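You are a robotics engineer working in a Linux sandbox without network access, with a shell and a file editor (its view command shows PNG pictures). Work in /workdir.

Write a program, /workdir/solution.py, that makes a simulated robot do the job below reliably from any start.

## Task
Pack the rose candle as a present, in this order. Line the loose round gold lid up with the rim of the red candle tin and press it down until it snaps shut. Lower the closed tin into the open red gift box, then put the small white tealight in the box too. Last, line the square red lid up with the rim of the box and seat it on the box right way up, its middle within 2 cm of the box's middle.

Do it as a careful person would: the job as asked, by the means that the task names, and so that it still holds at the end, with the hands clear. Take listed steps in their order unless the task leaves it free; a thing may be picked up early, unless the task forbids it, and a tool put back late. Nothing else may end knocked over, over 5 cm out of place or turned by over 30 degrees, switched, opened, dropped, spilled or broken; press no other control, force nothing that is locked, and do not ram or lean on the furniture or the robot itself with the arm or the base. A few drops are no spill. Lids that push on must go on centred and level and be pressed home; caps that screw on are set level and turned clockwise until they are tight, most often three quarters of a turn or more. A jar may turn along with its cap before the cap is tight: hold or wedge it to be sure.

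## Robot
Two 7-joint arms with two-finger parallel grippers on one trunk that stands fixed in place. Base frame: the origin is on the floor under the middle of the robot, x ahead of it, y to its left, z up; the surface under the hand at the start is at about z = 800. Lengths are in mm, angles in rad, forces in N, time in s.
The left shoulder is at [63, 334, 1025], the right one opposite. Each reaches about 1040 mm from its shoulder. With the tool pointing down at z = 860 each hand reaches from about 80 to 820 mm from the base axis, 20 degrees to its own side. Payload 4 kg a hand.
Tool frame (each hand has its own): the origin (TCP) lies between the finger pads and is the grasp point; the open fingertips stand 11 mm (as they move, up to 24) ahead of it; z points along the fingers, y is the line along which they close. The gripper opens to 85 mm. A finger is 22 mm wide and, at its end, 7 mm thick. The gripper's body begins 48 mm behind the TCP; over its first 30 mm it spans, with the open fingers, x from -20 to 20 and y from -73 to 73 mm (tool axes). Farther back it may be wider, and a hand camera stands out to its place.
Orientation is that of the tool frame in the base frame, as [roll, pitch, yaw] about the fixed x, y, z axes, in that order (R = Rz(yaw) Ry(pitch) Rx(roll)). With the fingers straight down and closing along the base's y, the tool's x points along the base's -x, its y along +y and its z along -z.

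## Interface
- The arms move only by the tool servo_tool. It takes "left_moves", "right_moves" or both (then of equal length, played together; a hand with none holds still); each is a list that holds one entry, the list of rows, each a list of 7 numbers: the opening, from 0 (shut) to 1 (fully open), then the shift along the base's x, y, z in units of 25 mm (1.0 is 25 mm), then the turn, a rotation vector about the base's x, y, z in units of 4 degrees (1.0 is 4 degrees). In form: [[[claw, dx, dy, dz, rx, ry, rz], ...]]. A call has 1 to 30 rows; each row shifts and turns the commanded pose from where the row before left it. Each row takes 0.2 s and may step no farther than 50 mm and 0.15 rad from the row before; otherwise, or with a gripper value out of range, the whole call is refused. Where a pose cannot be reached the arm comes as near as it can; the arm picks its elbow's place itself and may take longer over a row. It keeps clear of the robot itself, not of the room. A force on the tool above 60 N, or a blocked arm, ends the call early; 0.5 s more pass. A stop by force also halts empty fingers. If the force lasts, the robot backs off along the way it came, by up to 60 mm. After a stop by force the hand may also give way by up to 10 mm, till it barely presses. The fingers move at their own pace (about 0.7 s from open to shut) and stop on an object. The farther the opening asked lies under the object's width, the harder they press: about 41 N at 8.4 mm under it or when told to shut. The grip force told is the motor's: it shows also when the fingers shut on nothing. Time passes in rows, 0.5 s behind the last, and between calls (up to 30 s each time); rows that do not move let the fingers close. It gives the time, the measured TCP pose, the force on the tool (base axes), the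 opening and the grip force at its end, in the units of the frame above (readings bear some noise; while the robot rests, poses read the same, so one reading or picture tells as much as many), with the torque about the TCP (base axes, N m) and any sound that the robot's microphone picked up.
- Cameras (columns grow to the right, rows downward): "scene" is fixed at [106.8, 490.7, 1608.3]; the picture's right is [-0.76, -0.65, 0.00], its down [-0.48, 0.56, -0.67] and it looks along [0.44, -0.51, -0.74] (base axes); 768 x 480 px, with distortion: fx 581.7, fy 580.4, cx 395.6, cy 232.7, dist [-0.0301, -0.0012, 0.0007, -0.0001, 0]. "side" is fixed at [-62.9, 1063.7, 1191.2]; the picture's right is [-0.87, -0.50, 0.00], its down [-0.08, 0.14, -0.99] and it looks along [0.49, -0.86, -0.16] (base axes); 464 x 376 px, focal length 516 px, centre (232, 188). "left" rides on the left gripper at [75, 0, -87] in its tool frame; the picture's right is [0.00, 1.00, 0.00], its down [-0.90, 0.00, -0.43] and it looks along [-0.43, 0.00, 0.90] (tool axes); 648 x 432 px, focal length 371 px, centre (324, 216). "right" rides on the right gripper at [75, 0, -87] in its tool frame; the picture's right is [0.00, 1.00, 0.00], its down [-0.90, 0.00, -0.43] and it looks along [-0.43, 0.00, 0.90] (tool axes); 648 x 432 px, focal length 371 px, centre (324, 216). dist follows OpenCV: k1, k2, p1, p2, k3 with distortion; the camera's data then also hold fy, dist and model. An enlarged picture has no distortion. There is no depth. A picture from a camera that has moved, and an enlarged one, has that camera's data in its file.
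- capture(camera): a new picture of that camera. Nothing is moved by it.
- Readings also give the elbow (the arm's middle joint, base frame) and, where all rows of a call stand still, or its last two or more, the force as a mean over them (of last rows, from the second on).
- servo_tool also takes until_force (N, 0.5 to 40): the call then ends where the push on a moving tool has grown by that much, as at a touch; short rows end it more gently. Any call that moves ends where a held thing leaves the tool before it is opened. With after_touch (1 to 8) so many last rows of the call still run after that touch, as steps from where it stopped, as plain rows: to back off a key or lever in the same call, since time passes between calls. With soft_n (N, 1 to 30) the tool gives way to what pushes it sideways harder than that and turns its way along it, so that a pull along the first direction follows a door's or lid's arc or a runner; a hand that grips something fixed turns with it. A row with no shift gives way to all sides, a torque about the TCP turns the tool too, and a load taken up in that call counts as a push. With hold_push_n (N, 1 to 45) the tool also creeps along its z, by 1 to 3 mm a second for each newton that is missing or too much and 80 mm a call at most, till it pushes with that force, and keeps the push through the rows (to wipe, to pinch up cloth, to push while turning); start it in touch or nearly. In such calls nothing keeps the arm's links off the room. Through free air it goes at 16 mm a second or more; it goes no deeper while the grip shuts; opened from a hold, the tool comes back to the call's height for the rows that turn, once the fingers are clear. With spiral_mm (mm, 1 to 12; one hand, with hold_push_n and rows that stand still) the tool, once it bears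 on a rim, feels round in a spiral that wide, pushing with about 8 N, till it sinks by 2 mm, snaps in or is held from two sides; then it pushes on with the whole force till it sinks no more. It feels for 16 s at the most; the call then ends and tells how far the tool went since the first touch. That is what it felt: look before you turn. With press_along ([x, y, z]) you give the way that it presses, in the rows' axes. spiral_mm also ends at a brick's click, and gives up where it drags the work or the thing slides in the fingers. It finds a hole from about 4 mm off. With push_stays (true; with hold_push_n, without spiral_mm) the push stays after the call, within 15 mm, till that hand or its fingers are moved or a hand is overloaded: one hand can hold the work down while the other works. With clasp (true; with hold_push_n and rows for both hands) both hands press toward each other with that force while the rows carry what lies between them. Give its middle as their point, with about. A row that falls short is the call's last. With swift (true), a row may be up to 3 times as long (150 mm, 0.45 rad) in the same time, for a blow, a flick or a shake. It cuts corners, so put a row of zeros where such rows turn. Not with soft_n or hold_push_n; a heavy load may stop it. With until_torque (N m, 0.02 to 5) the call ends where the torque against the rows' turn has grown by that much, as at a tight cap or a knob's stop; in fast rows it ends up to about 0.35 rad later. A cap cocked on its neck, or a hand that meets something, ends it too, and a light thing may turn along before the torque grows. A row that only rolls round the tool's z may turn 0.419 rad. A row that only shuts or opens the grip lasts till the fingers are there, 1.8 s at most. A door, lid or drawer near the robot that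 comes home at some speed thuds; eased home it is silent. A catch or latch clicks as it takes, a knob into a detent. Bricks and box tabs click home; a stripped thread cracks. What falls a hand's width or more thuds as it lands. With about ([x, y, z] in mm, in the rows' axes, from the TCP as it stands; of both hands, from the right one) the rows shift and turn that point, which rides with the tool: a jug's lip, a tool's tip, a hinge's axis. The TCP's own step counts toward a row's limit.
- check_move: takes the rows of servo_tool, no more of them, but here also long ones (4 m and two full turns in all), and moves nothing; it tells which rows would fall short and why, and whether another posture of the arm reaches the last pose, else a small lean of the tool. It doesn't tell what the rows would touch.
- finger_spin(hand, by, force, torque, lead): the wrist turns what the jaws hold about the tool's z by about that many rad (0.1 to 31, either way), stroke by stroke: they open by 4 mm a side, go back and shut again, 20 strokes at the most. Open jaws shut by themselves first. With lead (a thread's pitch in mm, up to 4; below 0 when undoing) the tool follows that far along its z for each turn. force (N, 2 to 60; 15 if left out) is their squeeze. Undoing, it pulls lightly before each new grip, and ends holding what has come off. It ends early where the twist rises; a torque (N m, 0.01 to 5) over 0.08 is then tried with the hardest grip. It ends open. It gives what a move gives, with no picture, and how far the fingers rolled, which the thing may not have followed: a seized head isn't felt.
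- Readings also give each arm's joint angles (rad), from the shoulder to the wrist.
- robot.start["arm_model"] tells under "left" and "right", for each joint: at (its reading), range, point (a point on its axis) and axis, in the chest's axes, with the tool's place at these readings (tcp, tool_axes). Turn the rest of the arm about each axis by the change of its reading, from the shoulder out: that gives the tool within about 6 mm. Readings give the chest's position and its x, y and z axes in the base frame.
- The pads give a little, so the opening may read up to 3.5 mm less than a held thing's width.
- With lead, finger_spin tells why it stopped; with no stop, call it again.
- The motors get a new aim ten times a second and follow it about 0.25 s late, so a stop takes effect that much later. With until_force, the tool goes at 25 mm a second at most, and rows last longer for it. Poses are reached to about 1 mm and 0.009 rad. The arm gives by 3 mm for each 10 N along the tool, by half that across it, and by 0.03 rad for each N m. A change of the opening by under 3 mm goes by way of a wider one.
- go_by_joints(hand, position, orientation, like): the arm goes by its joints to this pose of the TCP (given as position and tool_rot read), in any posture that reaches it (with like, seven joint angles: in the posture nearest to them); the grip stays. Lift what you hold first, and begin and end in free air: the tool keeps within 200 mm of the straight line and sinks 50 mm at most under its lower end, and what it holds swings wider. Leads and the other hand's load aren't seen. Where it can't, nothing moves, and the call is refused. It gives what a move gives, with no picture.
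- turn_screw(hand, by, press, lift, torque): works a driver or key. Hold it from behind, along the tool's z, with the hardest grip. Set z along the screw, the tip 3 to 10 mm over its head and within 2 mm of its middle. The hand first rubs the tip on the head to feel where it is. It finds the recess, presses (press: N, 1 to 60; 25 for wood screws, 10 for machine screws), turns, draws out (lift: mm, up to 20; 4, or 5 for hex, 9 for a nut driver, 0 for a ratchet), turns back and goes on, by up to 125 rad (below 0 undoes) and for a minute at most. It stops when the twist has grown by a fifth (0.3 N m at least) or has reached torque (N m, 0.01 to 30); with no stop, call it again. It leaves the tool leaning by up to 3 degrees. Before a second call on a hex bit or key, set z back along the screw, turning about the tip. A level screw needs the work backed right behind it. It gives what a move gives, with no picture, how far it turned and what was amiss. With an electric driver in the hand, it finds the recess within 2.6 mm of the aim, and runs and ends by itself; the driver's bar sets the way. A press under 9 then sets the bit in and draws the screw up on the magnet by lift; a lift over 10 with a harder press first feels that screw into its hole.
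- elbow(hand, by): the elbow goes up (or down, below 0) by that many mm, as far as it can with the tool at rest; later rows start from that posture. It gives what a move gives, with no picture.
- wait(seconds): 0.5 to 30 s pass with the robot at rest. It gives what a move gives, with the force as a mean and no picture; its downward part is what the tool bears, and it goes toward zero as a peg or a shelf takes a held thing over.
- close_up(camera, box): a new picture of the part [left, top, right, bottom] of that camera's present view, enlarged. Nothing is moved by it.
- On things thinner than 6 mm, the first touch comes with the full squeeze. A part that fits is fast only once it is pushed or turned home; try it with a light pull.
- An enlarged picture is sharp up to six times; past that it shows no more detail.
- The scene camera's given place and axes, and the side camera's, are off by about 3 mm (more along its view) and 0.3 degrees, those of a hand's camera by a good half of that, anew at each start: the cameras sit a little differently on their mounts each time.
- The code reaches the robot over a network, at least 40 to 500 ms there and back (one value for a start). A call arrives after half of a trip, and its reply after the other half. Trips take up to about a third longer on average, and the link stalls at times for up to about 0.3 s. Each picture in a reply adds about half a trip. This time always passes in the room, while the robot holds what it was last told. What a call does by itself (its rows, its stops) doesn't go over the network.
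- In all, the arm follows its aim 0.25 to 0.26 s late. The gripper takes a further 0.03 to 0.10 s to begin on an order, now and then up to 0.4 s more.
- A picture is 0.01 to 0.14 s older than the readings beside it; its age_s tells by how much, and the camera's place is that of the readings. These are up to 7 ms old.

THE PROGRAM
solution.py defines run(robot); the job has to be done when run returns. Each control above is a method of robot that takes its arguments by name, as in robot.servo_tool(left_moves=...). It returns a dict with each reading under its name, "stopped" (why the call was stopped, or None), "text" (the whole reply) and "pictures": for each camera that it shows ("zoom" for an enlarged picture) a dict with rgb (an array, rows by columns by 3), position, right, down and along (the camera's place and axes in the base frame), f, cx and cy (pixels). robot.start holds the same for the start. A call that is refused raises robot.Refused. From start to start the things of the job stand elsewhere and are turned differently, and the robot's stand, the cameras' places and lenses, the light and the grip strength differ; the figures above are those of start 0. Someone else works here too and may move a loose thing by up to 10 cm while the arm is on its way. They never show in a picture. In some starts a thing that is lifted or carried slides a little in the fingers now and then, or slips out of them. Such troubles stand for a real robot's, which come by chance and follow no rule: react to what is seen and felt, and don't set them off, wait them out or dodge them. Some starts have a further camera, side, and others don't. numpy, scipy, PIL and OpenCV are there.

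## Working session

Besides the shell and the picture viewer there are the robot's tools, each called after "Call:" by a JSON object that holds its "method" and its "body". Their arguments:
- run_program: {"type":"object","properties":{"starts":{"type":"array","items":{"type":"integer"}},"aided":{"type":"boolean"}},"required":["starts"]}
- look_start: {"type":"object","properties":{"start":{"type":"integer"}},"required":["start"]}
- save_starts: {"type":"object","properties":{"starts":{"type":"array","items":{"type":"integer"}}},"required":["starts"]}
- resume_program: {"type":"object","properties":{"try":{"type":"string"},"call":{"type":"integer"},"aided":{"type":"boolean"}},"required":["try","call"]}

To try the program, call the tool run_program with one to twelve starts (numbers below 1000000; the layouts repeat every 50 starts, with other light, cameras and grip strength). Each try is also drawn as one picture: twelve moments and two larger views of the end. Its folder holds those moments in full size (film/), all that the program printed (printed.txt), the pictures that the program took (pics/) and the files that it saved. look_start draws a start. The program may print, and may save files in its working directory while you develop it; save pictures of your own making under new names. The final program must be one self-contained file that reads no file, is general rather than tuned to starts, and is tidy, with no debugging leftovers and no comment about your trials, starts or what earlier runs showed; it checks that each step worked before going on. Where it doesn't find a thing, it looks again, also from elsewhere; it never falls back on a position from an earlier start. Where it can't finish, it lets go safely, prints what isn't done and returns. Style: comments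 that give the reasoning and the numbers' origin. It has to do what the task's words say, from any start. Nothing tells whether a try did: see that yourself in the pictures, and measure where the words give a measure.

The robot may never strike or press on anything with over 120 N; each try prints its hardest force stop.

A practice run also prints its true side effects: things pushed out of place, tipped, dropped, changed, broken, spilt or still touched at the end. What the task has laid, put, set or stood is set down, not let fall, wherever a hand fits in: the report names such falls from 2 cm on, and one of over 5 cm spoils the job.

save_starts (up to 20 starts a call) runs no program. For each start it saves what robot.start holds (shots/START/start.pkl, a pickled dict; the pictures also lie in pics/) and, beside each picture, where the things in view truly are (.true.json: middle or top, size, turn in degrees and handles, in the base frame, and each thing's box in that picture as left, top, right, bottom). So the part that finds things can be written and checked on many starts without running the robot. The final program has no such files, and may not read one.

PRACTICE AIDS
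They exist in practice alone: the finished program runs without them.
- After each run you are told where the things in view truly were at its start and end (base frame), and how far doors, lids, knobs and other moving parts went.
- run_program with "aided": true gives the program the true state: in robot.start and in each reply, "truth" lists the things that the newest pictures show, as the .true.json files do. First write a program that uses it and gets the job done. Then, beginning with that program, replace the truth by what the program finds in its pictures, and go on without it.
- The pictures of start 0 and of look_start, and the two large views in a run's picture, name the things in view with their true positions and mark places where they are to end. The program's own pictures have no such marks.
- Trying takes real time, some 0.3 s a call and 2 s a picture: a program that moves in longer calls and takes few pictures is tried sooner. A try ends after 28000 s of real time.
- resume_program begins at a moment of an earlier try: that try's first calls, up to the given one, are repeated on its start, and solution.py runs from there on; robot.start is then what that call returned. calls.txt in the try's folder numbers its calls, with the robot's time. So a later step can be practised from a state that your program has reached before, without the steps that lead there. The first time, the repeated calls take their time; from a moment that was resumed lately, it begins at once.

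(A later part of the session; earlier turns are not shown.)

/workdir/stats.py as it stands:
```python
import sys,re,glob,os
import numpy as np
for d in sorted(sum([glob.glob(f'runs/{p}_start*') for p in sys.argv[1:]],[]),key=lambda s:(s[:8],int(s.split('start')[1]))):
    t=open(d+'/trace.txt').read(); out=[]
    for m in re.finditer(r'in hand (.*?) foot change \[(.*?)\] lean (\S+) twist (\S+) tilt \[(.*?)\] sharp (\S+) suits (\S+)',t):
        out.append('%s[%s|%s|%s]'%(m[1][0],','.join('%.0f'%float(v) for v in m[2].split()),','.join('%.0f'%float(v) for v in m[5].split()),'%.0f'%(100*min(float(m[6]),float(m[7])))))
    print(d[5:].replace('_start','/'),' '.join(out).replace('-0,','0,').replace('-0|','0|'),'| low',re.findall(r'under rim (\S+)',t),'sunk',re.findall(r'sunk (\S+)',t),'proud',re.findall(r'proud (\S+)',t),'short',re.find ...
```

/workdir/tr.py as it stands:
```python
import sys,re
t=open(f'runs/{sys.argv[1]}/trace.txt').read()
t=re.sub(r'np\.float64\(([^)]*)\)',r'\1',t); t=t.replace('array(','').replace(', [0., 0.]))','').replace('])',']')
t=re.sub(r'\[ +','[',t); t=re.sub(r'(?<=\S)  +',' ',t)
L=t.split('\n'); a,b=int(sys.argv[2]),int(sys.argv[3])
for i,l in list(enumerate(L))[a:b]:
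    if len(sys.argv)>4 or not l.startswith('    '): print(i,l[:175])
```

Call:
{"method": "run_program", "body": {"starts": [100,101,102,103,104,105,106,107,108,109,110,111]}}

```text
start 100: the program ran to its end; ended at 280 s after 128 calls; force stops 0; side effects: none; picture: runs/024_start100/film.png
truly, at the start (base frame, mm): rose tin candle middle [622.0, 230.0, 823.0], turned 35.0 degrees; gift box middle [649.0, 79.0, 848.0], turned -79.0 degrees; tealight middle [417.0, 158.0, 808.0], turned -175.0 degrees; box lid middle [502.0, -234.0, 826.0], turned -173.0 degrees; vanilla tin candle middle [510.0, 230.0, 823.0], turned -90.0 degrees; tin lid middle [440.0, 330.0, 805.0], turned -90.0 degrees; jar candle middle [678.0, 310.0, 1405.0], turned -90.0 degrees; tin lid middle [550.0, 430.0, 844.0], turned -90.0 degrees; glass storage jar middle [678.0, 130.0, 1442.0], turned -90.0 degrees; sage tin candle middle [550.0, 430.0, 823.0], turned -90.0 degrees
truly, at the end (base frame, mm): rose tin candle middle [663.0, 86.0, 827.0], turned 24.0 degrees; gift box middle [654.0, 76.0, 848.0], turned -79.0 degrees; tealight middle [663.0, 86.0, 862.0], turned 174.0 degrees; box lid middle [655.0, 77.0, 897.0], turned 11.0 degrees; taper candle middle [469.0, 590.0, 809.0], turned 5.0 degrees; tin lid middle [550.0, 430.0, 844.0], turned -90.0 degrees; taper candle middle [529.0, 590.0, 809.0], turned 5.0 degrees; sage tin candle middle [550.0, 430.0, 823.0], turned -90.0 degrees
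truly, parts that move: top sideboard drawer slides from 0 (shut) to 308 (open) mm: 0 at the start, 0 to 0 on the way, 0 at the end; middle sideboard drawer slides from 0 (shut) to 308 (open) mm: 0 at the start, 0 to 0 on the way, 0 at the end
The present is packed.

start 101: the program ran to its end; ended at 300 s after 130 calls; force stops 0; side effects: none; picture: runs/024_start101/film.png
truly, at the start (base frame, mm): rose tin candle middle [775.0, 295.0, 823.0], turned 127.0 degrees; gift box middle [525.0, -40.0, 848.0], turned 4.0 degrees; tealight middle [458.0, 90.0, 808.0], turned 91.0 degrees; box lid middle [690.0, -306.0, 826.0], turned 156.0 degrees; tin lid middle [490.0, 230.0, 805.0], turned -90.0 degrees; vanilla tin candle middle [560.0, 130.0, 823.0], turned -90.0 degrees; tin lid middle [600.0, 330.0, 844.0], turned -90.0 degrees; jar candle middle [728.0, 210.0, 1405.0], turned -90.0 degrees; sage tin candle middle [600.0, 330.0, 823.0], turned -90.0 degrees; pillar candle middle [728.0, 390.0, 1419.0], turned -90.0 degrees
truly, at the end (base frame, mm): rose tin candle middle [542.0, -28.0, 827.0], turned 145.0 degrees; gift box middle [528.0, -44.0, 848.0], turned 4.0 degrees; tealight middle [544.0, -25.0, 862.0], turned -99.0 degrees; box lid middle [528.0, -45.0, 897.0], turned -176.0 degrees; taper candle middle [519.0, 490.0, 809.0], turned 5.0 degrees; taper candle middle [579.0, 490.0, 809.0], turned 5.0 degrees
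truly, parts that move: top sideboard drawer slides from 0 (shut) to 308 (open) mm: 0 at the start, 0 to 0 on the way, 0 at the end; middle sideboard drawer slides from 0 (shut) to 308 (open) mm: 0 at the start, 0 to 0 on the way, 0 at the end
The present is packed.

start 102: the program ran to its end; ended at 281 s after 127 calls; force stops 0; side effects: none; picture: runs/024_start102/film.png
truly, at the start (base frame, mm): rose tin candle middle [653.0, 137.0, 823.0], turned -78.0 degrees; gift box middle [618.0, -130.0, 848.0], turned 72.0 degrees; tealight middle [616.0, 26.0, 808.0], turned -34.0 degrees; box lid middle [492.0, -304.0, 826.0], turned -1.0 degrees; vanilla tin candle middle [510.0, 130.0, 823.0], turned -90.0 degrees; tin lid middle [440.0, 230.0, 805.0], turned -90.0 degrees; tin lid middle [550.0, 330.0, 844.0], turned -90.0 degrees
truly, at the end (base frame, mm): rose tin candle middle [635.0, -147.0, 827.0], turned -68.0 degrees; gift box middle [623.0, -127.0, 848.0], turned 72.0 degrees; tealight middle [635.0, -148.0, 862.0], turned -25.0 degrees; box lid middle [624.0, -128.0, 897.0], turned 162.0 degrees; taper candle middle [469.0, 490.0, 809.0], turned 5.0 degrees; taper candle middle [529.0, 490.0, 809.0], turned 5.0 degrees; tin lid middle [550.0, 330.0, 844.0], turned -90.0 degrees; sage tin candle middle [550.0, 330.0, 823.0], turned -90.0 degrees
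truly, parts that move: top sideboard drawer slides from 0 (shut) to 308 (open) mm: 0 at the start, 0 to 0 on the way, 0 at the end; middle sideboard drawer slides from 0 (shut) to 308 (open) mm: 0 at the start, 0 to 0 on the way, 0 at the end
The present is packed.

start 103: the program ran to its end; ended at 375 s after 162 calls; force stops 0; side effects: none; picture: runs/024_start103/film.png
truly, at the start (base frame, mm): rose tin candle middle [640.0, 158.0, 823.0], turned 48.0 degrees; gift box middle [596.0, -103.0, 848.0], turned 32.0 degrees; tealight middle [497.0, 52.0, 808.0], turned -4.0 degrees; box lid middle [626.0, -323.0, 826.0], turned -91.0 degrees; tin lid middle [440.0, 230.0, 805.0], turned -90.0 degrees; vanilla tin candle middle [510.0, 130.0, 823.0], turned -90.0 degrees; jar candle middle [678.0, 210.0, 1405.0], turned -90.0 degrees; tin lid middle [550.0, 330.0, 844.0], turned -90.0 degrees; glass storage jar middle [678.0, 30.0, 1442.0], turned -90.0 degrees; sage tin candle middle [550.0, 330.0, 823.0], turned -90.0 degrees
truly, at the end (base frame, mm): rose tin candle middle [614.0, -108.0, 827.0], turned -4.0 degrees; gift box middle [601.0, -104.0, 848.0], turned 32.0 degrees; tealight middle [616.0, -106.0, 862.0], turned -39.0 degrees; box lid middle [602.0, -104.0, 897.0], turned -58.0 degrees; taper candle middle [469.0, 490.0, 809.0], turned 5.0 degrees; taper candle middle [529.0, 490.0, 809.0], turned 5.0 degrees; tin lid middle [550.0, 330.0, 844.0], turned -90.0 degrees; sage tin candle middle [550.0, 330.0, 823.0], turned -90.0 degrees
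truly, parts that move: top sideboard drawer slides from 0 (shut) to 308 (open) mm: 0 at the start, 0 to 0 on the way, 0 at the end; middle sideboard drawer slides from 0 (shut) to 308 (open) mm: 0 at the start, 0 to 0 on the way, 0 at the end
Setback: the box is not where it was.
The present is packed.

start 104: the program ran to its end; ended at 304 s after 144 calls; force stops 0; side effects: none; picture: runs/024_start104/film.png
truly, at the start (base frame, mm): rose tin candle middle [661.0, 105.0, 823.0], turned -144.0 degrees; gift box middle [468.0, -43.0, 848.0], turned -137.0 degrees; tealight middle [608.0, 202.0, 808.0], turned 12.0 degrees; box lid middle [540.0, -233.0, 826.0], turned -1.0 degrees; vanilla tin candle middle [510.0, 180.0, 823.0], turned -90.0 degrees; tin lid middle [440.0, 280.0, 805.0], turned -90.0 degrees; tin lid middle [550.0, 380.0, 844.0], turned -90.0 degrees; sage tin candle middle [550.0, 380.0, 823.0], turned -90.0 degrees
truly, at the end (base frame, mm): rose tin candle middle [483.0, -46.0, 827.0], turned -156.0 degrees; gift box middle [474.0, -44.0, 848.0], turned -137.0 degrees; tealight middle [483.0, -46.0, 862.0], turned 3.0 degrees; box lid middle [474.0, -44.0, 897.0], turned 43.0 degrees; taper candle middle [469.0, 540.0, 809.0], turned 5.0 degrees; taper candle middle [529.0, 540.0, 809.0], turned 5.0 degrees; tin lid middle [550.0, 380.0, 844.0], turned -90.0 degrees; sage tin candle middle [550.0, 380.0, 823.0], turned -90.0 degrees
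truly, parts that move: right sideboard door turns from 0 (shut) to 108 (open) degrees: 0 at the start, 0 to 0 on the way, 0 at the end
MISSED RIM
The present is packed.

start 105: the program ran to its end; ended at 265 s after 132 calls; force stops 0; side effects: none; picture: runs/024_start105/film.png
truly, at the start (base frame, mm): rose tin candle middle [770.0, 353.0, 823.0], turned -116.0 degrees; gift box middle [679.0, 87.0, 848.0], turned 176.0 degrees; tealight middle [538.0, 117.0, 808.0], turned 27.0 degrees; box lid middle [532.0, -168.0, 826.0], turned 146.0 degrees; vanilla tin candle middle [560.0, 230.0, 823.0], turned -90.0 degrees
truly, at the end (base frame, mm): rose tin candle middle [700.0, 109.0, 827.0], turned -114.0 degrees; gift box middle [683.0, 93.0, 848.0], turned 177.0 degrees; tealight middle [701.0, 108.0, 862.0], turned 28.0 degrees; box lid middle [682.0, 93.0, 897.0], turned 177.0 degrees; taper candle middle [519.0, 590.0, 809.0], turned 5.0 degrees; tin lid middle [600.0, 430.0, 844.0], turned -90.0 degrees; taper candle middle [579.0, 590.0, 809.0], turned 5.0 degrees; sage tin candle middle [600.0, 430.0, 823.0], turned -90.0 degrees
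truly, parts that move: top sideboard drawer slides from 0 (shut) to 308 (open) mm: 0 at the start, 0 to 0 on the way, 0 at the end; middle sideboard drawer slides from 0 (shut) to 308 (open) mm: 0 at the start, 0 to 0 on the way, 0 at the end; right sideboard door turns from 0 (shut) to 108 (open) degrees: 0 at the start, 0 to 0 on the way, 0 at the end
The present is packed.

start 106: the program ran to its end; ended at 304 s after 137 calls; force stops 0; side effects: none; picture: runs/024_start106/film.png
truly, at the start (base frame, mm): rose tin candle middle [418.0, 188.0, 823.0], turned 178.0 degrees; gift box middle [658.0, 12.0, 848.0], turned 20.0 degrees; tealight middle [406.0, -61.0, 808.0], turned -69.0 degrees; box lid middle [631.0, -201.0, 826.0], turned 81.0 degrees; tin lid middle [440.0, 280.0, 805.0], turned -90.0 degrees; vanilla tin candle middle [510.0, 180.0, 823.0], turned -90.0 degrees; tin lid middle [550.0, 380.0, 844.0], turned -90.0 degrees; sage tin candle middle [550.0, 380.0, 823.0], turned -90.0 degrees; taper candle middle [469.0, 540.0, 809.0], turned 5.0 degrees
truly, at the end (base frame, mm): rose tin candle middle [675.0, 2.0, 827.0], turned -74.0 degrees; gift box middle [661.0, 9.0, 848.0], turned 19.0 degrees; tealight middle [672.0, 2.0, 862.0], turned -38.0 degrees; box lid middle [661.0, 8.0, 897.0], turned 19.0 degrees; taper candle middle [469.0, 540.0, 809.0], turned 5.0 degrees; taper candle middle [529.0, 540.0, 809.0], turned 5.0 degrees; tin lid middle [550.0, 380.0, 844.0], turned -90.0 degrees; sage tin candle middle [550.0, 380.0, 823.0], turned -90.0 degrees
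truly, parts that move: top sideboard drawer slides from 0 (shut) to 308 (open) mm: 0 at the start, 0 to 0 on the way, 0 at the end; middle sideboard drawer slides from 0 (shut) to 308 (open) mm: 0 at the start, 0 to 0 on the way, 0 at the end; right sideboard door turns from 0 (shut) to 108 (open) degrees: 0 at the start, 0 to 0 on the way, 0 at the end
The present is packed.

start 107: the program ran to its end; ended at 268 s after 128 calls; force stops 0; side effects: none; picture: runs/024_start107/film.png
truly, at the start (base frame, mm): rose tin candle middle [742.0, 313.0, 823.0], turned -5.0 degrees; gift box middle [566.0, 76.0, 848.0], turned -120.0 degrees; tealight middle [618.0, 207.0, 808.0], turned 86.0 degrees; box lid middle [543.0, -231.0, 826.0], turned -134.0 degrees; jar candle middle [678.0, 310.0, 1405.0], turned -90.0 degrees; vanilla tin candle middle [510.0, 230.0, 823.0], turned -90.0 degrees; glass storage jar middle [678.0, 130.0, 1442.0], turned -90.0 degrees; tin lid middle [440.0, 330.0, 805.0], turned -90.0 degrees; tin lid middle [550.0, 430.0, 844.0], turned -90.0 degrees; pillar candle middle [678.0, 490.0, 1419.0], turned -90.0 degrees; sage tin candle middle [550.0, 430.0, 823.0], turned -90.0 degrees
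truly, at the end (base frame, mm): rose tin candle middle [590.0, 79.0, 827.0], turned -4.0 degrees; gift box middle [572.0, 76.0, 848.0], turned -121.0 degrees; tealight middle [593.0, 81.0, 862.0], turned 166.0 degrees; box lid middle [572.0, 77.0, 897.0], turned 150.0 degrees; taper candle middle [469.0, 590.0, 809.0], turned 5.0 degrees; tin lid middle [550.0, 430.0, 844.0], turned -90.0 degrees; taper candle middle [529.0, 590.0, 809.0], turned 5.0 degrees; sage tin candle middle [550.0, 430.0, 823.0], turned -90.0 degrees
truly, parts that move: top sideboard drawer slides from 0 (shut) to 308 (open) mm: 0 at the start, 0 to 0 on the way, 0 at the end
The present is packed.

start 108: the program ran to its end; ended at 309 s after 129 calls; force stops 0; side effects: none; picture: runs/024_start108/film.png
truly, at the start (base frame, mm): rose tin candle middle [720.0, 224.0, 823.0], turned -175.0 degrees; gift box middle [641.0, -8.0, 848.0], turned -155.0 degrees; tealight middle [569.0, 272.0, 808.0], turned -137.0 degrees; box lid middle [645.0, -193.0, 826.0], turned -83.0 degrees; tin lid middle [490.0, 280.0, 805.0], turned -90.0 degrees; vanilla tin candle middle [560.0, 180.0, 823.0], turned -90.0 degrees; jar candle middle [728.0, 260.0, 1405.0], turned -90.0 degrees; tin lid middle [600.0, 380.0, 844.0], turned -90.0 degrees; sage tin candle middle [600.0, 380.0, 823.0], turned -90.0 degrees; glass storage jar middle [728.0, 80.0, 1442.0], turned -90.0 degrees
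truly, at the end (base frame, mm): rose tin candle middle [660.0, -17.0, 827.0], turned -173.0 degrees; gift box middle [647.0, -10.0, 848.0], turned -155.0 degrees; tealight middle [660.0, -19.0, 862.0], turned -97.0 degrees; box lid middle [647.0, -10.0, 897.0], turned -155.0 degrees; taper candle middle [519.0, 540.0, 809.0], turned 5.0 degrees; taper candle middle [579.0, 540.0, 809.0], turned 5.0 degrees; tin lid middle [600.0, 380.0, 844.0], turned -90.0 degrees
truly, parts that move: top sideboard drawer slides from 0 (shut) to 308 (open) mm: 0 at the start, 0 to 0 on the way, 0 at the end; middle sideboard drawer slides from 0 (shut) to 308 (open) mm: 0 at the start, 0 to 0 on the way, 0 at the end
The present is packed.

start 109: the program ran to its end; ended at 323 s after 136 calls; force stops 0; side effects: none; picture: runs/024_start109/film.png
truly, at the start (base frame, mm): rose tin candle middle [758.0, 312.0, 823.0], turned 0.0 degrees; gift box middle [644.0, 48.0, 848.0], turned -5.0 degrees; tealight middle [502.0, -58.0, 808.0], turned 180.0 degrees; box lid middle [659.0, -170.0, 826.0], turned -101.0 degrees; taper candle middle [569.0, 540.0, 809.0], turned 5.0 degrees
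truly, at the end (base frame, mm): rose tin candle middle [654.0, 57.0, 827.0], turned 10.0 degrees; gift box middle [647.0, 53.0, 848.0], turned -5.0 degrees; tealight middle [656.0, 58.0, 862.0], turned 136.0 degrees; box lid middle [647.0, 53.0, 897.0], turned 175.0 degrees; taper candle middle [569.0, 540.0, 809.0], turned 5.0 degrees
truly, parts that move: top sideboard drawer slides from 0 (shut) to 308 (open) mm: 0 at the start, 0 to 0 on the way, 0 at the end; right sideboard door turns from 0 (shut) to 108 (open) degrees: 0 at the start, 0 to 0 on the way, 0 at the end
The present is packed.

start 110: the program ran to its end; ended at 1125 s after 184 calls; force stops 0; side effects: none; picture: runs/024_start110/film.png
truly, at the start (base frame, mm): rose tin candle middle [707.0, 342.0, 823.0], turned -99.0 degrees; gift box middle [579.0, -52.0, 848.0], turned -7.0 degrees; tealight middle [428.0, -86.0, 808.0], turned 137.0 degrees; box lid middle [619.0, -298.0, 826.0], turned -47.0 degrees; tin lid middle [440.0, 230.0, 805.0], turned -90.0 degrees; vanilla tin candle middle [510.0, 130.0, 823.0], turned -90.0 degrees; tin lid middle [550.0, 330.0, 844.0], turned -90.0 degrees; sage tin candle middle [550.0, 330.0, 823.0], turned -90.0 degrees; jar candle middle [678.0, 210.0, 1405.0], turned -90.0 degrees; glass storage jar middle [678.0, 30.0, 1442.0], turned -90.0 degrees; taper candle middle [469.0, 490.0, 809.0], turned 5.0 degrees; pillar candle middle [678.0, 390.0, 1419.0], turned -90.0 degrees
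truly, at the end (base frame, mm): rose tin candle middle [444.0, 35.0, 834.0], turned -54.0 degrees; gift box middle [579.0, -52.0, 848.0], turned -7.0 degrees; tealight middle [428.0, -86.0, 808.0], turned 137.0 degrees; box lid middle [619.0, -298.0, 826.0], turned -47.0 degrees; taper candle middle [469.0, 490.0, 809.0], turned 5.0 degrees; taper candle middle [529.0, 490.0, 809.0], turned 5.0 degrees; tin lid middle [550.0, 330.0, 844.0], turned -90.0 degrees; sage tin candle middle [550.0, 330.0, 823.0], turned -90.0 degrees
truly, parts that move: top sideboard drawer slides from 0 (shut) to 308 (open) mm: 0 at the start, 0 to 0 on the way, 0 at the end; middle sideboard drawer slides from 0 (shut) to 308 (open) mm: 0 at the start, 0 to 0 on the way, 0 at the end; right sideboard door turns from 0 (shut) to 108 (open) degrees: 0 at the start, 0 to 0 on the way, 0 at the end
Setback: the gold lid lay askew or did not snap, and was taken off again.
LOOK AGAIN ['tin'] [654.80684692 -84.53244968 800.        ]
LOOK AGAIN ['tin'] [658.         -97.73199391 800.        ]
LOOK AGAIN ['tin'] [598.         362.24376289 800.        ]
LOOK AGAIN ['tin'] [460.5018921  49.8425289 800.       ]
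LOOK AGAIN ['tin'] [658.         -97.77468571 800.        ]
Setback: the tin has not been found.
LOOK AGAIN ['tin'] [462.10173873  53.27438864 800.        ]
LOOK AGAIN ['tin'] [658.         -97.61848201 800.        ]
LOOK AGAIN ['tin'] [658.         -97.78799811 800.        ]
LOOK AGAIN ['tin'] [464.94637631  51.41501663 800.        ]
LOOK AGAIN ['tin'] [598.         362.18961075 800.        ]
Setback: the tin has not been found.
LOOK AGAIN ['tin'] [461.768285    53.45262195 800.        ]
LOOK AGAIN ['tin'] [658.         -97.57714794 800.        ]
LOOK AGAIN ['tin'] [658.         -97.83821066 800.        ]
LOOK AGAIN ['tin'] [461.2862442   49.13320043 800.        ]
LOOK AGAIN ['tin'] [598.         361.93200496 800.        ]
Setback: the tin has not been found.
LOOK AGAIN ['tin'] [655.01248956 -84.57017033 800.        ]
LOOK AGAIN ['tin'] [658.         -98.14659237 800.        ]
LOOK AGAIN ['tin'] [598.         361.84660929 800.        ]
LOOK AGAIN ['tin'] [458.3481516   47.33328611 800.        ]
LOOK AGAIN ['tin'] [658.         -98.16824246 800.        ]
Setback: the tin has not been found.
Not done: close tin, put tin in box, put tealight in box, put lid on box

start 111: the program ran to its end; ended at 318 s after 138 calls; force stops 0; side effects: none; picture: runs/024_start111/film.png
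truly, at the start (base frame, mm): rose tin candle middle [734.0, 465.0, 823.0], turned 20.0 degrees; gift box middle [665.0, 66.0, 848.0], turned -118.0 degrees; tealight middle [450.0, 240.0, 808.0], turned -145.0 degrees; box lid middle [591.0, -184.0, 826.0], turned -15.0 degrees
truly, at the end (base frame, mm): rose tin candle middle [688.0, 72.0, 827.0], turned -1.0 degrees; gift box middle [670.0, 67.0, 848.0], turned -118.0 degrees; tealight middle [688.0, 72.0, 862.0], turned 154.0 degrees; box lid middle [671.0, 66.0, 897.0], turned -28.0 degrees; taper candle middle [519.0, 590.0, 809.0], turned 5.0 degrees; tin lid middle [600.0, 430.0, 844.0], turned -90.0 degrees; taper candle middle [579.0, 590.0, 809.0], turned 5.0 degrees; sage tin candle middle [600.0, 430.0, 823.0], turned -90.0 degrees
truly, parts that move: top sideboard drawer slides from 0 (shut) to 308 (open) mm: 0 at the start, 0 to 0 on the way, 0 at the end; middle sideboard drawer slides from 0 (shut) to 308 (open) mm: 0 at the start, 0 to 0 on the way, 0 at the end
The present is packed.
```

```bash
cd /workdir; python3 tr.py 024_start110 30 108 v | cut -c1-215
```

```text
30 STEP close_tin
31   plan gold lid left 0.28 [439. 229. 820. 77. 21.] [707. 341. 859. 40. 21.]
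32     l t61 [287. 518.6 1118.7 75.1 -0.1] err[-3. -1.4 -1.3] F[-0.7, 0.2, -0.9] op85.3 q [-0.7 -0. 0. 1.7 0. 1.5 2.5] 
33     l t65 [434.1 210.4 866.8 77.5 21.2] err[-0.7 1.7 -0.2] F[-0.3, 0.1, -0.1] op85.3 q [0.3 0.5 -0.3 1.9 0.6 1. 0.7] 
34   view 6 left
35   locate gold lid ([440.2, 230. , 800. ], 0.0 merit 1.17 old ('1.17', [0.85, 0.48, 1. ]) moved 0.7 
36   locate green tin ([549. , 326.4, 800. ], 0.0 merit 0.43 old ('0.42', [0.27, 0.35, 0.73]) moved 4.4 
37     l t69 [434. 210.9 867.1 77.5 21.1] err[-0.8 2.2 0.1] F[0.2, -0.5, -0.9] op85.3 q [0.3 0.5 -0.3 1.9 0.6 1. 0.7] 
38     l t70 [437.6 231.3 846.5 77.5 21.1] err[-2.4 2. 2.2] F[0.8, 0.3, -0.3] op85.3 q [0.3 0.6 -0.3 1.9 0.7 0.9 0.7] 
39   view 7 left
40   locate gold lid ([440.2, 230. , 800. ], 0.0 merit 1.17 old ('1.17', [0.83, 0.49, 1. ]) moved 0.0 
41     l t72 [437.6 231.2 846.7 77.5 21.1] err[-2.4 1.9 2.4] F[-0.4, -0.2, -0.1] op85.3 q [0.3 0.6 -0.3 1.9 0.7 0.9 0.7] 
42     l t72 [440.1 228.5 843.1 77. 21.1] err[-2.3 1. 1.1] F[-0.6, -0.8, 0.1] op85.3 q [0.3 0.6 -0.3 1.9 0.7 0.9 0.7] 
43     l t74 [440.7 226.3 818.3 77. 21.1] err[0.7 -3. -1.6] F[0.4, 0.0, -0.5] op85.3 q [0.3 0.6 -0.3 1.9 0.7 0.9 0.7] {'until_force': 4.0} 
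44     l t76 [440.6 230.4 820.4 77.5 20.6] err[1.3 -2. -1.1] F[-0.7, 0.2, -0.7] op85.3 q [0.3 0.6 -0.3 1.9 0.7 0.9 0.7] 
45     l t78 [440.6 230.4 820.2 77.5 20.7] err[0.6 1.1 0.3] F[0.5, -0.3, 0.6] op71.5 q [0.3 0.6 -0.3 1.9 0.7 0.9 0.7] 
46     l t79 [440.9 229.4 844.6 77.5 20.6] err[0.9 0.1 -0.3] F[-0.1, 0.0, 0.2] op71.5 q [0.3 0.6 -0.3 1.9 0.6 0.9 0.7] 
47     l t83 [685.2 379.1 939.9 40.5 21. ] err[1.6 -1.3 0.2] F[0.3, -0.3, 0.9] op71.5 q [-0.2 0.7 -0.5 1.3 0.7 1. 2. ] 
48   view 8 left
49   in hand gold lid foot change [-0.5 0.2 -0.1] lean -0.4 twist 0.0 tilt [0.4 -0.3] sharp 0.53 suits 0.83
50   locate tin ([706.5, 341.4, 800. ], 0.0 merit 1.03 old ('1.03', [0.76, 0.46, 1.39]) moved 0.8 
51     l t86 [708. 339.3 883.6 40.1 20.9] err[1.4 -2. -0.3] F[0.8, 0.0, -0.4] op71.5 q [-0.1 0.8 -0.4 1.3 0.7 0.9 1.9] 
52     l t87 [700.9 335.9 874.5 40.2 29.1] err[1.2 0.2 -0.7] F[-0.2, 0.4, -0.5] op71.5 q [-0. 0.8 -0.3 1.5 0.9 0.8 1.6] 
53     l t88 [699.7 335.6 875.3 40.2 29.7] err[1.2 0.2 -0.5] F[-0.5, -0.2, -0.3] op71.5 q [0. 0.8 -0.3 1.5 0.9 0.8 1.6] 
54     l t90 [700.1 335.8 864.5 40. 29.7] err[0.4 0.1 5.8] F[0.4, -0.4, -0.5] op71.5 q [0. 0.8 -0.3 1.5 0.9 0.8 1.6] {'until_force': 1.5} stopped in row 5 (left hand): TOUCH 
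55   hook: met True low side under rim 6.7 of 5.5
56     l t92 [704.8 342.1 864.2 39.6 29.8] err[-1.8 0.8 -1.1] F[-0.1, 0.1, 0.2] op71.5 q [-0. 0.8 -0.3 1.5 0.9 0.7 1.6] 
57     l t93 [710. 345.9 860.4 39.8 20.7] err[-1.3 0.7 0.4] F[-1.0, -0.2, 1.1] op71.5 q [-0.1 0.8 -0.4 1.3 0.8 0.9 1.9] {'until_force': 6.0} 
58     l t94 [710. 345.9 860.6 39.8 20.8] err[-1.3 0.7 0.6] F[-0.8, -0.3, -0.2] op71.5 q [-0.1 0.8 -0.4 1.3 0.8 0.9 1.9] 
59     l t95 [710.3 345.7 859. 39.8 20.8] err[-1. 0.5 5.2] F[-0.2, 1.2, 0.4] op71.5 q [-0.1 0.8 -0.4 1.3 0.8 0.9 1.9] {'until_force': 4.0} stopped in row 2 (left hand): TOUCH 
60   hook: sunk 6.9 moved [3.8 4.2 -6.9]
61     l t97 [711.5 345.3 859.2 39.8 20.8] err[1.2 -0.4 0.2] F[0.4, 0.0, 0.0] op85.0 q [-0.1 0.8 -0.4 1.3 0.8 0.9 1.9] {'heard': 'snap'}
62     l t98 [712. 345.8 898.9 39.8 20.8] err[1.7 0.1 -0.1] F[0.5, -0.2, -0.5] op85.0 q [-0.1 0.8 -0.4 1.3 0.7 1. 1.9] 
63   view 9 left
64   locate closed tin ([710.4, 346.2, 800. ], 39.8 merit 1.02 old ('1.02', [0.87, 0.43, 1.47]) moved 0.6 
65     l t100 [712. 345.5 898.5 39.8 20.8] err[1.7 -0.2 -0.5] F[0.1, 0.3, -0.4] op85.0 q [-0.1 0.8 -0.4 1.3 0.7 1. 1.9] 
66     l t102 [712. 345.6 898.6 39.8 20.8] err[1.7 -0.1 -0.4] F[-0.9, -0.7, -1.2] op0.0 q [-0.1 0.8 -0.4 1.3 0.7 1. 1.9] 
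67     l t103 [711.3 348.1 890.1 39.8 20.6] err[-0.4 0.8 -0.4] F[0.3, -0.3, -0.2] op0.0 q [-0.1 0.8 -0.4 1.3 0.7 1. 1.9] 
68     l t104 [711.5 346.2 891. 39.7 21.1] err[-0.6 -0.3 0. ] F[-0.4, -0.6, -0.1] op0.0 q [-0.1 0.8 -0.4 1.3 0.7 1. 1.9] 
69     l t106 [712.5 346.7 876.6 39.7 21.1] err[0.8 -0.6 16.1] F[0.3, -0.2, 0.6] op0.0 q [-0.1 0.8 -0.4 1.3 0.7 0.9 1.9] {'until_force': 3.0} stopped in row 6 (left hand): TOUCH 
70   press: proud 1.0
71     l t107 [712.7 347. 875.7 39.8 21.6] err[0.2 0.3 -0.9] F[-6.5, 0.8, 22.1] op0.0 q [-0.1 0.8 -0.4 1.3 0.7 0.9 1.9] {'hold_push_n': 40, 'press_along': [0, 0, -1]} 
72     l t109 [709.4 347.3 897.9 39.7 20.9] err[-3.3 0.3 -16.1] F[-0.7, 0.6, 0.0] op0.0 q [-0.1 0.8 -0.4 1.3 0.7 1. 1.9] 
73     l t109 [709.4 347.3 897.7 39.7 20.9] err[0. 0. -0.2] F[-0.5, 0.5, 0.3] op0.0 q [-0.1 0.8 -0.4 1.3 0.7 1. 1.9] 
74     l t111 [709.4 347.3 897.7 39.7 20.9] err[0. 0. -0.2] F[0.6, 0.1, -1.1] op0.0 q [-0.1 0.8 -0.4 1.3 0.7 1. 1.9] 
75     l t112 [712.7 345.5 888.9 39.7 20.9] err[1. -1.8 -1.6] F[-0.2, 0.2, 0.3] op0.0 q [-0.1 0.8 -0.4 1.3 0.7 1. 1.9] 
76     l t113 [712.6 348.4 891.3 39.8 20.9] err[2. -0.7 -0.9] F[0.9, -0.1, 1.2] op0.0 q [-0.1 0.8 -0.4 1.3 0.7 1. 1.9] 
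77     l t115 [713.4 348.9 876.8 39.8 20.9] err[1.7 1.6 16.3] F[0.6, 0.8, 0.1] op0.0 q [-0.1 0.8 -0.4 1.3 0.7 0.9 1.9] {'until_force': 3.0} stopped in row 6 (left hand): TOUCH 
78   press: proud 1.3
79     l t116 [713.1 348.9 876. 39.7 21.4] err[-0.3 0. -0.8] F[-7.1, 0.0, 21.7] op0.0 q [-0.1 0.8 -0.4 1.3 0.7 0.9 1.9] {'hold_push_n': 45, 'press_along': [0, 0, -1]} 
80     l t118 [712.3 348.8 897.2 39.6 21. ] err[-0.8 -0.1 -16.8] F[0.3, 0.4, -0.4] op0.0 q [-0.1 0.8 -0.4 1.3 0.7 1. 1.9] 
81     l t119 [711. 348.1 922.2 39.8 21. ] err[-1.3 -0.7 0. ] F[0.8, -0.2, -0.7] op0.0 q [-0.1 0.8 -0.4 1.2 0.7 1. 2. ] 
82   plan gold lid left 1.07 [711. 346. 862. 37. 17.] [433. 23. 820. 40. 17.]
83     l t123 [711.2 348. 922. 39.6 21. ] err[-1.1 -0.8 -0.2] F[1.1, 0.5, -0.5] op85.1 q [-0.1 0.8 -0.4 1.2 0.7 1. 2. ] 
84     l t124 [679.3 323.4 905.7 37.3 17. ] err[-1.9 -0.6 1.2] F[0.2, 0.1, 0.2] op85.1 q [-0.1 0.8 -0.5 1.3 0.7 1. 2. ] 
85   view 10 left
86   locate gold lid ([708.3, 345.1, 839.7], -0.0, [0., -1.]) merit 1.00 old ('1.00', [0.84, 0.43, 1. ]) moved 3.3 
87     l t126 [679.2 323.4 905.3 37.3 17. ] err[-2. -0.6 0.8] F[0.0, 0.4, -0.3] op85.1 q [-0.1 0.8 -0.5 1.3 0.7 1. 2. ] 
88     l t128 [707.6 344.4 881.8 37.3 17.8] err[-0.8 -0.8 -1.9] F[0.6, 0.0, -0.2] op85.1 q [-0.2 0.8 -0.5 1.3 0.7 1. 2. ] 
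89   view 11 left
90   locate gold lid ([708.5, 345.2, 839.1], -0.0, [1., -1.]) merit 1.10 old ('1.10', [0.84, 0.46, 1. ]) moved 0.6 
91     l t129 [707.7 345.2 882.4 37.3 17.8] err[-0.8 0. -1.3] F[0.8, 0.4, 0.0] op85.1 q [-0.2 0.8 -0.5 1.3 0.7 1. 2. ] 
92     l t130 [708.8 344.5 883.6 37.3 18.5] err[-0.4 -0.6 -1.4] F[-1.3, 0.2, 0.6] op85.1 q [-0.2 0.8 -0.5 1.3 0.7 1. 2. ] 
93     l t132 [708.7 344.9 859.5 37.3 18.5] err[0.2 -0.3 0.9] F[0.9, -0.8, 0.5] op85.1 q [-0.1 0.9 -0.4 1.3 0.7 0.9 2. ] {'until_force': 4.0} 
94     l t133 [709.2 345.1 858.8 37.4 18. ] err[1. -0.3 1. ] F[0.9, -0.5, -0.8] op85.1 q [-0.2 0.9 -0.4 1.3 0.7 0.9 2. ] 
95     l t135 [709.2 345.1 858.9 37.3 18. ] err[0.7 -0.1 0.3] F[0.5, -0.5, -0.3] op71.1 q [-0.2 0.9 -0.4 1.3 0.7 0.9 2. ] 
96     l t136 [709.6 344.7 882.8 37.4 18. ] err[1.1 -0.5 -0.8] F[0.6, -0.1, -1.3] op71.1 q [-0.2 0.8 -0.5 1.3 0.7 1. 2. ] 
97     l t142 [436. 21.4 850.9 40.2 17.3] err[2.4 -1.7 6.1] F[-0.3, 1.0, 7.1] op69.9 q [0.6 0.7 -0.4 1.7 0.7 1. 1. ] 
98     l t143 [432.8 20.1 848.9 39.5 16.7] err[1.5 -4.6 10.1] F[-1.2, -3.0, 11.1] op69.9 q [0.6 0.7 -0.4 1.7 0.7 1. 1. ] 
99     l t145 [431.1 24.4 832.4 39.5 16.7] err[-2.5 1.3 27.6] F[-0.7, -0.5, -1.8] op69.9 q [0.6 0.7 -0.4 1.7 0.7 0.9 1. ] {'until_force': 3.0} stopped in row 5 (left hand): TOUCH
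100   set aside gold lid [434. 23. 820. 40. 17.] short 12.6
101     l t146 [431.7 24.6 833.1 40.1 16.7] err[0.6 0.2 0.7] F[0.9, 0.1, -0.7] op85.0 q [0.6 0.7 -0.4 1.7 0.7 0.9 1. ] 
102     l t148 [430.9 24.7 877. 40.1 16.7] err[-0.2 0.3 -0.4] F[0.4, -0.1, 0.2] op85.0 q [0.6 0.6 -0.5 1.7 0.7 1. 1.1] 
103 Setback: the gold lid lay askew or did not snap, and was taken off again.
104     l t149 [431.6 25.6 923.5 40.1 16.7] err[0.5 1.2 1.1] F[0.5, -0.4, 0.6] op85.0 q [0.5 0.6 -0.5 1.6 0.6 1.1 1.2] 
105     r t151 [291.6 -519.5 1121. -75. -0. ] err[1.6 0.5 1. ] F[0.4, -0.3, -0.2] op84.8 q [-0.8 -0. -0.1 1.7 -0. 1.5 2.5] 
106     l t155 [291.6 521.4 1118.8 75.4 0. ] err[1.6 1.4 -1.2] F[0.4, -1.0, -0.4] op85.0 q [-0.5 -0. 0.2 1.7 0. 1.5 2.5] 
107     l t156 [291.8 521.1 1118.7 75.4 0.1] err[1.8 1.1 -1.3] F[0.3, -0.2, -0.9] op85.0 q [-0.5 -0. 0.2 1.7 0. 1.5 2.5] 
```

```bash
cd /workdir; grep -h "heard" runs/0{14,15,2}*/trace.txt | sed -E "s/.*op([0-9]+)\.[0-9] q \[[^]]*\]/op\1/" | sed -E 's/stopped in row [0-9]+ \((left|right) hand\)//' | cut -c1-170 | sort | uniq -c | sort -rn; echo; for f in runs/024*/trace.txt; do awk '/STEP put_tin/{f=1} /STEP put_tea/{f=0} f&&/^    /' $f | sed -E 's/.*F\[[^,]*,[^,]*, ([^]]*)\] op([0-9.]*).*/\1:\2/' | tr '\n' ' '; echo; done | head -4
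```

```text
     49 op0 {'hold_push_n': 40, 'press_along': [0, 0, -1]}  {'heard': 'snap'}
      1 op85   {'heard': 'snap'}
      1 op65   {'heard': 'pop'}

1.7:85.1 -1.4:85.1 0.5:85.1 0.2:85.1 0.0:85.1 -0.2:85.1 -0.4:71.3 -1.6:71.3 -1.3:71.3 -1.5:71.3 -0.8:71.3 -1.0:71.3 -1.0:71.3 -2.1:71.3 -1.4:71.3 -1.4:71.3 0.1:78.0 -0.1:78.0 
-0.1:85.1 0.2:85.1 0.0:85.1 0.2:85.1 -0.2:85.1 0.0:85.1 -0.7:85.1 0.7:85.1 -0.9:71.6 -0.8:71.6 -1.6:71.6 -0.9:71.6 -1.3:71.6 -0.7:71.6 -1.8:71.6 -1.4:71.6 -1.2:71.6 0.8:71.6 0.3:78.7 0.9:78.7 
0.1:85.0 1.1:85.0 -0.3:85.0 0.0:85.0 0.3:85.0 0.0:85.0 0.6:85.0 0.1:85.0 -0.5:71.3 -1.8:71.3 -1.8:71.3 -1.4:71.3 -1.6:71.3 -3.0:71.3 -2.4:71.3 -0.6:71.3 -0.5:71.3 -1.1:71.3 0.3:77.2 0.6:77.2 
-0.3:84.8 0.2:84.8 -1.0:84.8 -0.4:84.8 0.2:84.8 0.2:84.8 0.2:84.8 -0.3:84.8 -0.1:71.1 -0.9:71.1 -2.1:71.1 -1.3:71.1 -1.0:71.1 -0.6:71.1 -2.2:71.1 -0.6:71.1 -2.2:71.1 -0.3:71.1 0.8:77.4 -1.3:77.4 
```

```bash
cd /workdir; n=$(grep -n "not where" runs/024_start103/trace.txt | cut -d: -f1); python3 tr.py 024_start103 $((n-14)) $((n+3)) v | cut -c1-165; echo; n=$(grep -n "MISSED" runs/024_start104/trace.txt | cut -d: -f1); python3 tr.py 024_start104 $((n-18)) $((n+16)) v | cut -c1-165; python3 stats.py 024
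```

```text
147     r t206 [620.6 -292. 893.3 -262.6 -21.1] err[-1.3 1.3 0.6] F[-0.6, 0.0, 0.9] op40.5 q [0.3 0.8 0.2 1.3 0.3 1.1 -1.8] 
148     r t207 [623. -293. 892.5 -262.6 -21.1] err[-0.2 1.6 0.4] F[-0.3, -0.7, 0.9] op40.5 q [0.3 0.8 0.2 1.3 0.3 1.1 -1.8] 
149     r t210 [623.1 -293.8 859.6 -262.7 -20.6] err[1.2 -0.5 0.4] F[-0.4, 0.6, -0.2] op40.5 q [0.3 0.8 0.2 1.3 0.3 1.1 -1.8] {'until_force': 4.0} 
150     r t211 [621.8 -292.7 859.3 -262.6 -21.1] err[1.1 0.1 0.4] F[0.4, -0.1, 0.8] op40.5 q [0.4 0.8 0.2 1.3 0.3 1.1 -1.8] 
151     r t213 [621.8 -292.6 859.3 -262.6 -21.1] err[-0.1 0.7 0.1] F[0.6, 1.0, 0.2] op17.8 q [0.4 0.8 0.2 1.3 0.3 1.1 -1.8] 
152     r t214 [621.8 -292.5 885. -262.6 -21.1] err[-0.1 0.8 0.8] F[0.4, 0.0, 0.3] op17.8 q [0.4 0.8 0.2 1.3 0.3 1.1 -1.8] 
153     l t222 [454.4 290.9 1125.4 249.3 3.9] err[1.1 -0.4 0.3] F[-0.3, -0.8, 0.7] op49.7 q [0.2 0.2 0.1 1.4 -0.1 1.6 -1.2] 
154     l t226 [565.6 223.5 1126.6 299.7 45.1] err[-0.4 -0.6 0.6] F[-1.0, 0.6, -0.4] op49.7 q [-0. 0.2 0.2 1.6 -0.9 1.2 -1.5] 
155     r t230 [575.1 -78.9 985.9 -230.2 -21.2] err[-1.2 1. -2.3] F[0.2, -0.4, 1.5] op17.8 q [0.6 0.7 -0. 1.2 0.4 1.3 -1.6] 
156   view 22 left
157   view 23 right
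158   in hand box lid foot change [0.2 0. -0.8] lean 0.3 twist 0.2 tilt [-1.2 0.6] sharp 0.51 suits 0.68
159   locate box ([595.8, -102.1, 800. ], 31.4 merit 0.47 old ('0.47', [0.38, 0.33, 1.23]) moved 1.3 NOT SURE
160 Setback: the box is not where it was.
161     l t242 [289.4 519.3 1121.6 300.2 0.1] err[-0.6 -0.7 1.6] F[0.1, 0.6, 0.6] op49.7 q [-0.2 -0.1 0.4 1.7 0. 1.5 -1.4] 
162     r t246 [647.9 163.8 884. -160.1 -21.2] err[-0.9 0.4 0.5] F[-0.5, 0.5, -0.4] op17.8 q [0.6 1. -0.3 0.8 0.5 1. -0.6] 
163     r t248 [649.4 163. 882.6 -160.1 -21.2] err[-0.4 0.1 -0.5] F[0.2, -0.4, -0.4] op17.8 q [0.6 1. -0.3 0.8 0.5 1. -0.6] 

44     l t74 [440.6 280.9 819.3 87.7 17.2] err[0.7 0.3 -0.3] F[-0.4, 0.3, 0.5] op70.0 q [0.1 0.6 -0.3 2. 0.7 0.8 0.7] 
45     l t75 [440.5 281.9 844.1 87.7 17.1] err[0.6 1.3 -0.5] F[-0.2, -0.5, -0.2] op70.0 q [0.1 0.6 -0.4 2. 0.6 0.9 0.7] 
46     l t79 [595.2 164.5 907.8 50.3 17.4] err[2.7 0.1 -1.4] F[0.5, 0.0, 0.4] op70.0 q [0.2 0.7 -0.5 1.4 0.7 1.2 1.4] 
47   view 8 left
48   in hand gold lid foot change [-0. 0. 0.] lean 0.0 twist 0.0 tilt [0.4 -0.1] sharp 0.52 suits 0.84
49   locate tin ([660.4, 104.1, 800. ], 0.0 merit 1.12 old ('1.12', [0.75, 0.52, 1.57]) moved 1.2 
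50     l t82 [661.3 105.6 882.8 50.4 17.4] err[0.4 1. -0.5] F[-0.2, -0.3, -0.4] op70.0 q [0.3 0.9 -0.5 1. 0.7 1.3 1.4] 
51     l t84 [655.7 98.4 874.2 50.2 26.3] err[0.6 0.6 -0.5] F[0.9, 1.4, -0.8] op70.0 q [0.4 0.9 -0.4 1.1 0.8 1.3 1.3] 
52     l t85 [655.8 98.2 875.7 50.1 25.9] err[1.3 1. 0.6] F[-0.8, -0.3, 0.2] op70.0 q [0.4 0.9 -0.4 1.1 0.8 1.2 1.3] 
53     l t87 [655. 97.3 863.5 50.2 25.9] err[-0.1 -0.5 5.3] F[-0.3, 0.1, 0.3] op70.0 q [0.4 0.9 -0.4 1.1 0.8 1.2 1.3] {'until_force': 1.5} stopped in row 5 (left han
54   hook: met True low side under rim 7.1 of 5.5
55     l t89 [660.7 104. 864.9 50.1 25.9] err[0.2 0.3 0.5] F[0.3, -0.6, -0.2] op70.0 q [0.4 0.9 -0.4 1.1 0.8 1.2 1.3] 
56     l t91 [662.6 105.8 864.2 49.9 19. ] err[-1.7 -2.5 5.2] F[-0.1, -0.1, 1.5] op70.0 q [0.3 0.9 -0.5 1.1 0.8 1.2 1.4] {'until_force': 6.0} stopped in row 6 (left 
57     l t92 [662.8 106.2 865. 49.9 16.7] err[0.2 0.4 0.8] F[0.5, 0.3, 3.3] op70.0 q [0.3 1. -0.5 1.1 0.7 1.2 1.4] 
58     l t93 [662.7 106.1 863.8 50. 16.7] err[0.1 0.3 10.8] F[0.3, -0.5, -0.7] op70.0 q [0.3 1. -0.5 1.1 0.7 1.2 1.4] {'until_force': 4.0} stopped in row 3 (left han
59   hook: sunk 1.5 moved [1.8 1.4 -1.5]
60     l t94 [662. 105.4 882.4 50. 16.7] err[-0.7 -0.7 -0.4] F[-0.2, -0.7, -0.4] op70.0 q [0.3 0.9 -0.5 1. 0.7 1.3 1.4] 
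61 MISSED RIM
62     l t96 [591.2 163.6 909.7 50. 16.7] err[-1.3 0.4 0.5] F[-0.9, 0.0, 0.9] op70.0 q [0.2 0.7 -0.5 1.4 0.7 1.1 1.4] 
63   view 9 left
64   in hand gold lid foot change [-0.5 -0.1 0.3] lean -4.0 twist 0.0 tilt [2.6 -2.7] sharp 0.50 suits 0.82
65   locate tin ([661.7, 105.8, 800. ], 0.0 merit 1.13 old ('1.13', [0.75, 0.52, 1.59]) moved 2.2 
66     l t99 [596.3 167.8 909.5 50. 12.8] err[-0.4 -0.5 0.5] F[0.1, 0.3, -0.8] op70.0 q [0.1 0.7 -0.6 1.4 0.6 1.2 1.5] 
67   view 10 left
68   in hand gold lid foot change [0. 0. -0.] lean -0.0 twist -0.0 tilt [-0.3 -0.1] sharp 0.48 suits 0.84
69   locate tin ([662.1, 105.9, 800. ], 0.0 merit 1.14 old ('1.14', [0.76, 0.51, 1.52]) moved 0.4 
70     l t102 [662.1 105.7 884.2 50. 12.7] err[-1. -1.4 0.8] F[-0.2, 0.6, 0.0] op70.0 q [0.3 0.9 -0.5 1. 0.7 1.3 1.5] 
71     l t104 [655.7 99.5 874.5 50.1 21.9] err[-1.7 -0.6 -0.3] F[-0.1, 0.4, -0.5] op70.0 q [0.4 0.9 -0.4 1.1 0.8 1.2 1.4] 
72     l t105 [657.5 100.9 874.6 50.2 21.9] err[-1.6 0.1 -0.6] F[0.2, -0.5, -0.7] op70.0 q [0.4 0.9 -0.4 1.1 0.8 1.2 1.4] 
73     l t107 [658.7 101.4 863.4 50.2 21.9] err[1.3 1.3 5. ] F[0.3, -0.3, 0.8] op70.0 q [0.4 0.9 -0.4 1.1 0.8 1.2 1.4] {'until_force': 1.5} stopped in row 5 (left ha
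74   hook: met True low side under rim 7.4 of 5.5
75     l t109 [663.8 107.3 864.4 50.2 21.9] err[-0.4 -0.6 0.2] F[-0.5, -0.3, 0.4] op70.0 q [0.3 1. -0.4 1.1 0.8 1.2 1.4] 
76     l t111 [667.7 111.9 858.9 50.1 12.8] err[-0.3 -0.5 0.1] F[-0.1, -0.4, -0.3] op70.0 q [0.2 1. -0.5 1. 0.7 1.2 1.5] {'until_force': 6.0} 
77     l t112 [667.7 112. 858.7 50. 12.8] err[-0.3 -0.4 -0.1] F[0.3, 0.9, 0.6] op70.0 q [0.2 1. -0.5 1. 0.7 1.2 1.5] 
024/100 g[0,0,-1|-1,1|52] c[3,1,-1|2,-3|45] c[0,-1,0|0,0|43] t[-2,0,4|0,0|47] b[4,1,0|2,3|49] | low ['7.3', '10.5'] sunk ['6.1', '26.4'] proud ['1.0'] short ['4.2', '-3.8']
024/101 g[-1,0,1|0,-1|52] c[-1,0,-1|0,0|60] t[0,0,-2|0,0|46] b[0,0,-1|-1,0|51] | low ['6.6', '9.4'] sunk ['7.1', '24.4'] proud ['1.0'] short ['1.5', '2.7']
024/102 g[-1,0,0|1,1|51] c[0,0,0|0,0|50] t[-1,0,0|0,0|39] b[2,0,0|0,-1|48] | low ['6.1', '6.1'] sunk ['6.2', '23.9'] proud ['1.0'] short ['1.6', '1.5']
024/103 g[0,0,0|0,0|48] c[0,0,0|-1,-1|56] t[-1,0,-1|0,0|50] b[0,0,-1|-1,1|51] b[-2,-2,-1|2,-1|51] | low ['6.6', '10.5'] sunk ['6.9', '26.3'] proud ['1.0'] short ['1.0', '2.0', '0.5']
024/104 g[0,0,0|0,0|52] g[0,0,0|3,-3|50] g[0,0,0|0,0|48] c[0,1,0|0,0|57] t[0,0,-1|0,0|51] b[3,0,1|3,-3|44] b[0,0,0|0,0|44] | low ['7.1', '7.4', '12.5'] sunk ['1.5', '7.0', '27.3'] proud ['1.2'] short ['1.4', '2.2']
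024/105 g[0,0,0|0,0|55] c[0,1,0|0,0|57] t[0,0,-1|0,0|49] b[2,1,-1|1,4|47] b[0,0,0|1,0|48] | low ['6.9', '10.4'] sunk ['6.7', '26.7'] proud ['1.1'] short ['1.5', '2.0']
024/106 g[1,0,-1|-1,1|50] c[3,-1,-1|0,-4|43] c[0,0,0|1,0|41] t[-4,0,6|0,0|43] b[-4,-2,-1|-1,4|56] b[0,0,0|2,1|56] | low ['6.3', '10.0'] sunk ['5.8', '25.7'] proud ['0.9'] short ['4.5', '-2.9']
024/107 g[-1,0,0|0,0|53] c[0,0,0|0,0|59] t[-2,0,4|0,0|45] b[0,0,0|0,0|54] | low ['7.7', '10.1'] sunk ['6.6', '25.6'] proud ['1.0'] short ['1.4', '-3.7']
024/108 g[0,0,3|-1,2|53] c[1,1,-1|0,0|48] t[0,0,-1|0,0|43] b[-5,-2,-3|-1,6|58] b[0,0,0|2,1|59] | low ['7.2', '10.1'] sunk ['6.9', '25.8'] proud ['1.0'] short ['1.7', '2.0']
024/109 g[-2,0,2|2,-1|49] c[-1,0,0|0,0|59] t[-3,0,4|0,0|51] b[-1,-1,1|0,0|50] | low ['7.6', '10.5'] sunk ['7.8', '26.9'] proud ['1.2'] short ['1.4', '-4.0']
024/110 g[0,0,0|0,0|53] | low ['6.7'] sunk ['6.9'] proud ['1.0', '1.3'] short ['12.6']
024/111 g[1,0,-2|0,-1|52] c[0,0,0|0,-1|58] t[1,0,-1|0,0|50] b[0,0,0|0,-1|48] | low ['7.3', '10.9'] sunk ['7.4', '25.9'] proud ['0.9'] short ['1.0', '1.7']
```

```bash
cd /workdir; grep -l "'pop'" runs/0*/trace.txt; f=$(grep -l "'pop'" runs/0*/trace.txt | head -1); n=$(grep -n "'pop'" $f | cut -d: -f1); r=$(basename $(dirname $f)); python3 tr.py $r $((n-5)) $((n+3)) v | cut -c1-200; grep -c thud runs/0*/trace.txt | grep -v ":0"
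```

```text
runs/022_start53/trace.txt
198     l t285 [465.7 67.7 857. 46.9 44.8] err[0.5 2.5 1.3] F[0.3, 0.8, 1.3] op84.9 q [1. 0.8 0. 1.7 0.8 1.1 0.7] 
199     l t287 [467.2 67.2 829.1 46.9 44.8] err[1.1 0.2 -0.7] F[-0.4, 0.1, -0.4] op84.9 q [1. 0.8 0. 1.7 0.9 1.1 0.7] {'until_force': 4.0} 
200     l t288 [466.2 67.3 829.9 46.9 44.8] err[1.3 0.5 -0.7] F[0.8, 0.0, 0.1] op84.9 q [1. 0.8 0. 1.7 0.9 1.1 0.7] 
201     l t290 [465.6 66.5 830.7 47.4 45.1] err[-0.5 -0.5 0.9] F[-0.1, 1.1, 2.9] op65.9 q [1. 0.8 0. 1.7 0.9 1.1 0.7] 
202     l t291 [466. 66.1 855.1 47.4 45. ] err[-0.1 -0.9 0.3] F[-0.3, 0.3, -1.3] op65.9 q [1. 0.8 0. 1.7 0.8 1.1 0.7] {'heard': 'pop'}
203     l t296 [447. -19. 866.5 40.2 -45.1] err[-0.5 0.3 0.4] F[0.5, 1.0, -1.8] op65.3 q [0. 1.1 -0.7 1.3 -0.1 1.3 2. ] 
204     l t297 [447. -20.1 866.1 40.1 -45. ] err[-1. -0.6 0.5] F[-0.5, -0.2, -0.6] op65.3 q [0. 1.1 -0.7 1.2 -0.1 1.3 2. ] 
205     l t299 [447.1 -20.3 842.6 40.2 -45. ] err[-0.4 -1. 16.5] F[0.8, 0.7, 0.4] op65.3 q [0. 1.1 -0.7 1.3 -0.1 1.2 2. ] {'until_force': 3.0} stopped in row 8 (left hand): TOUCH 
```

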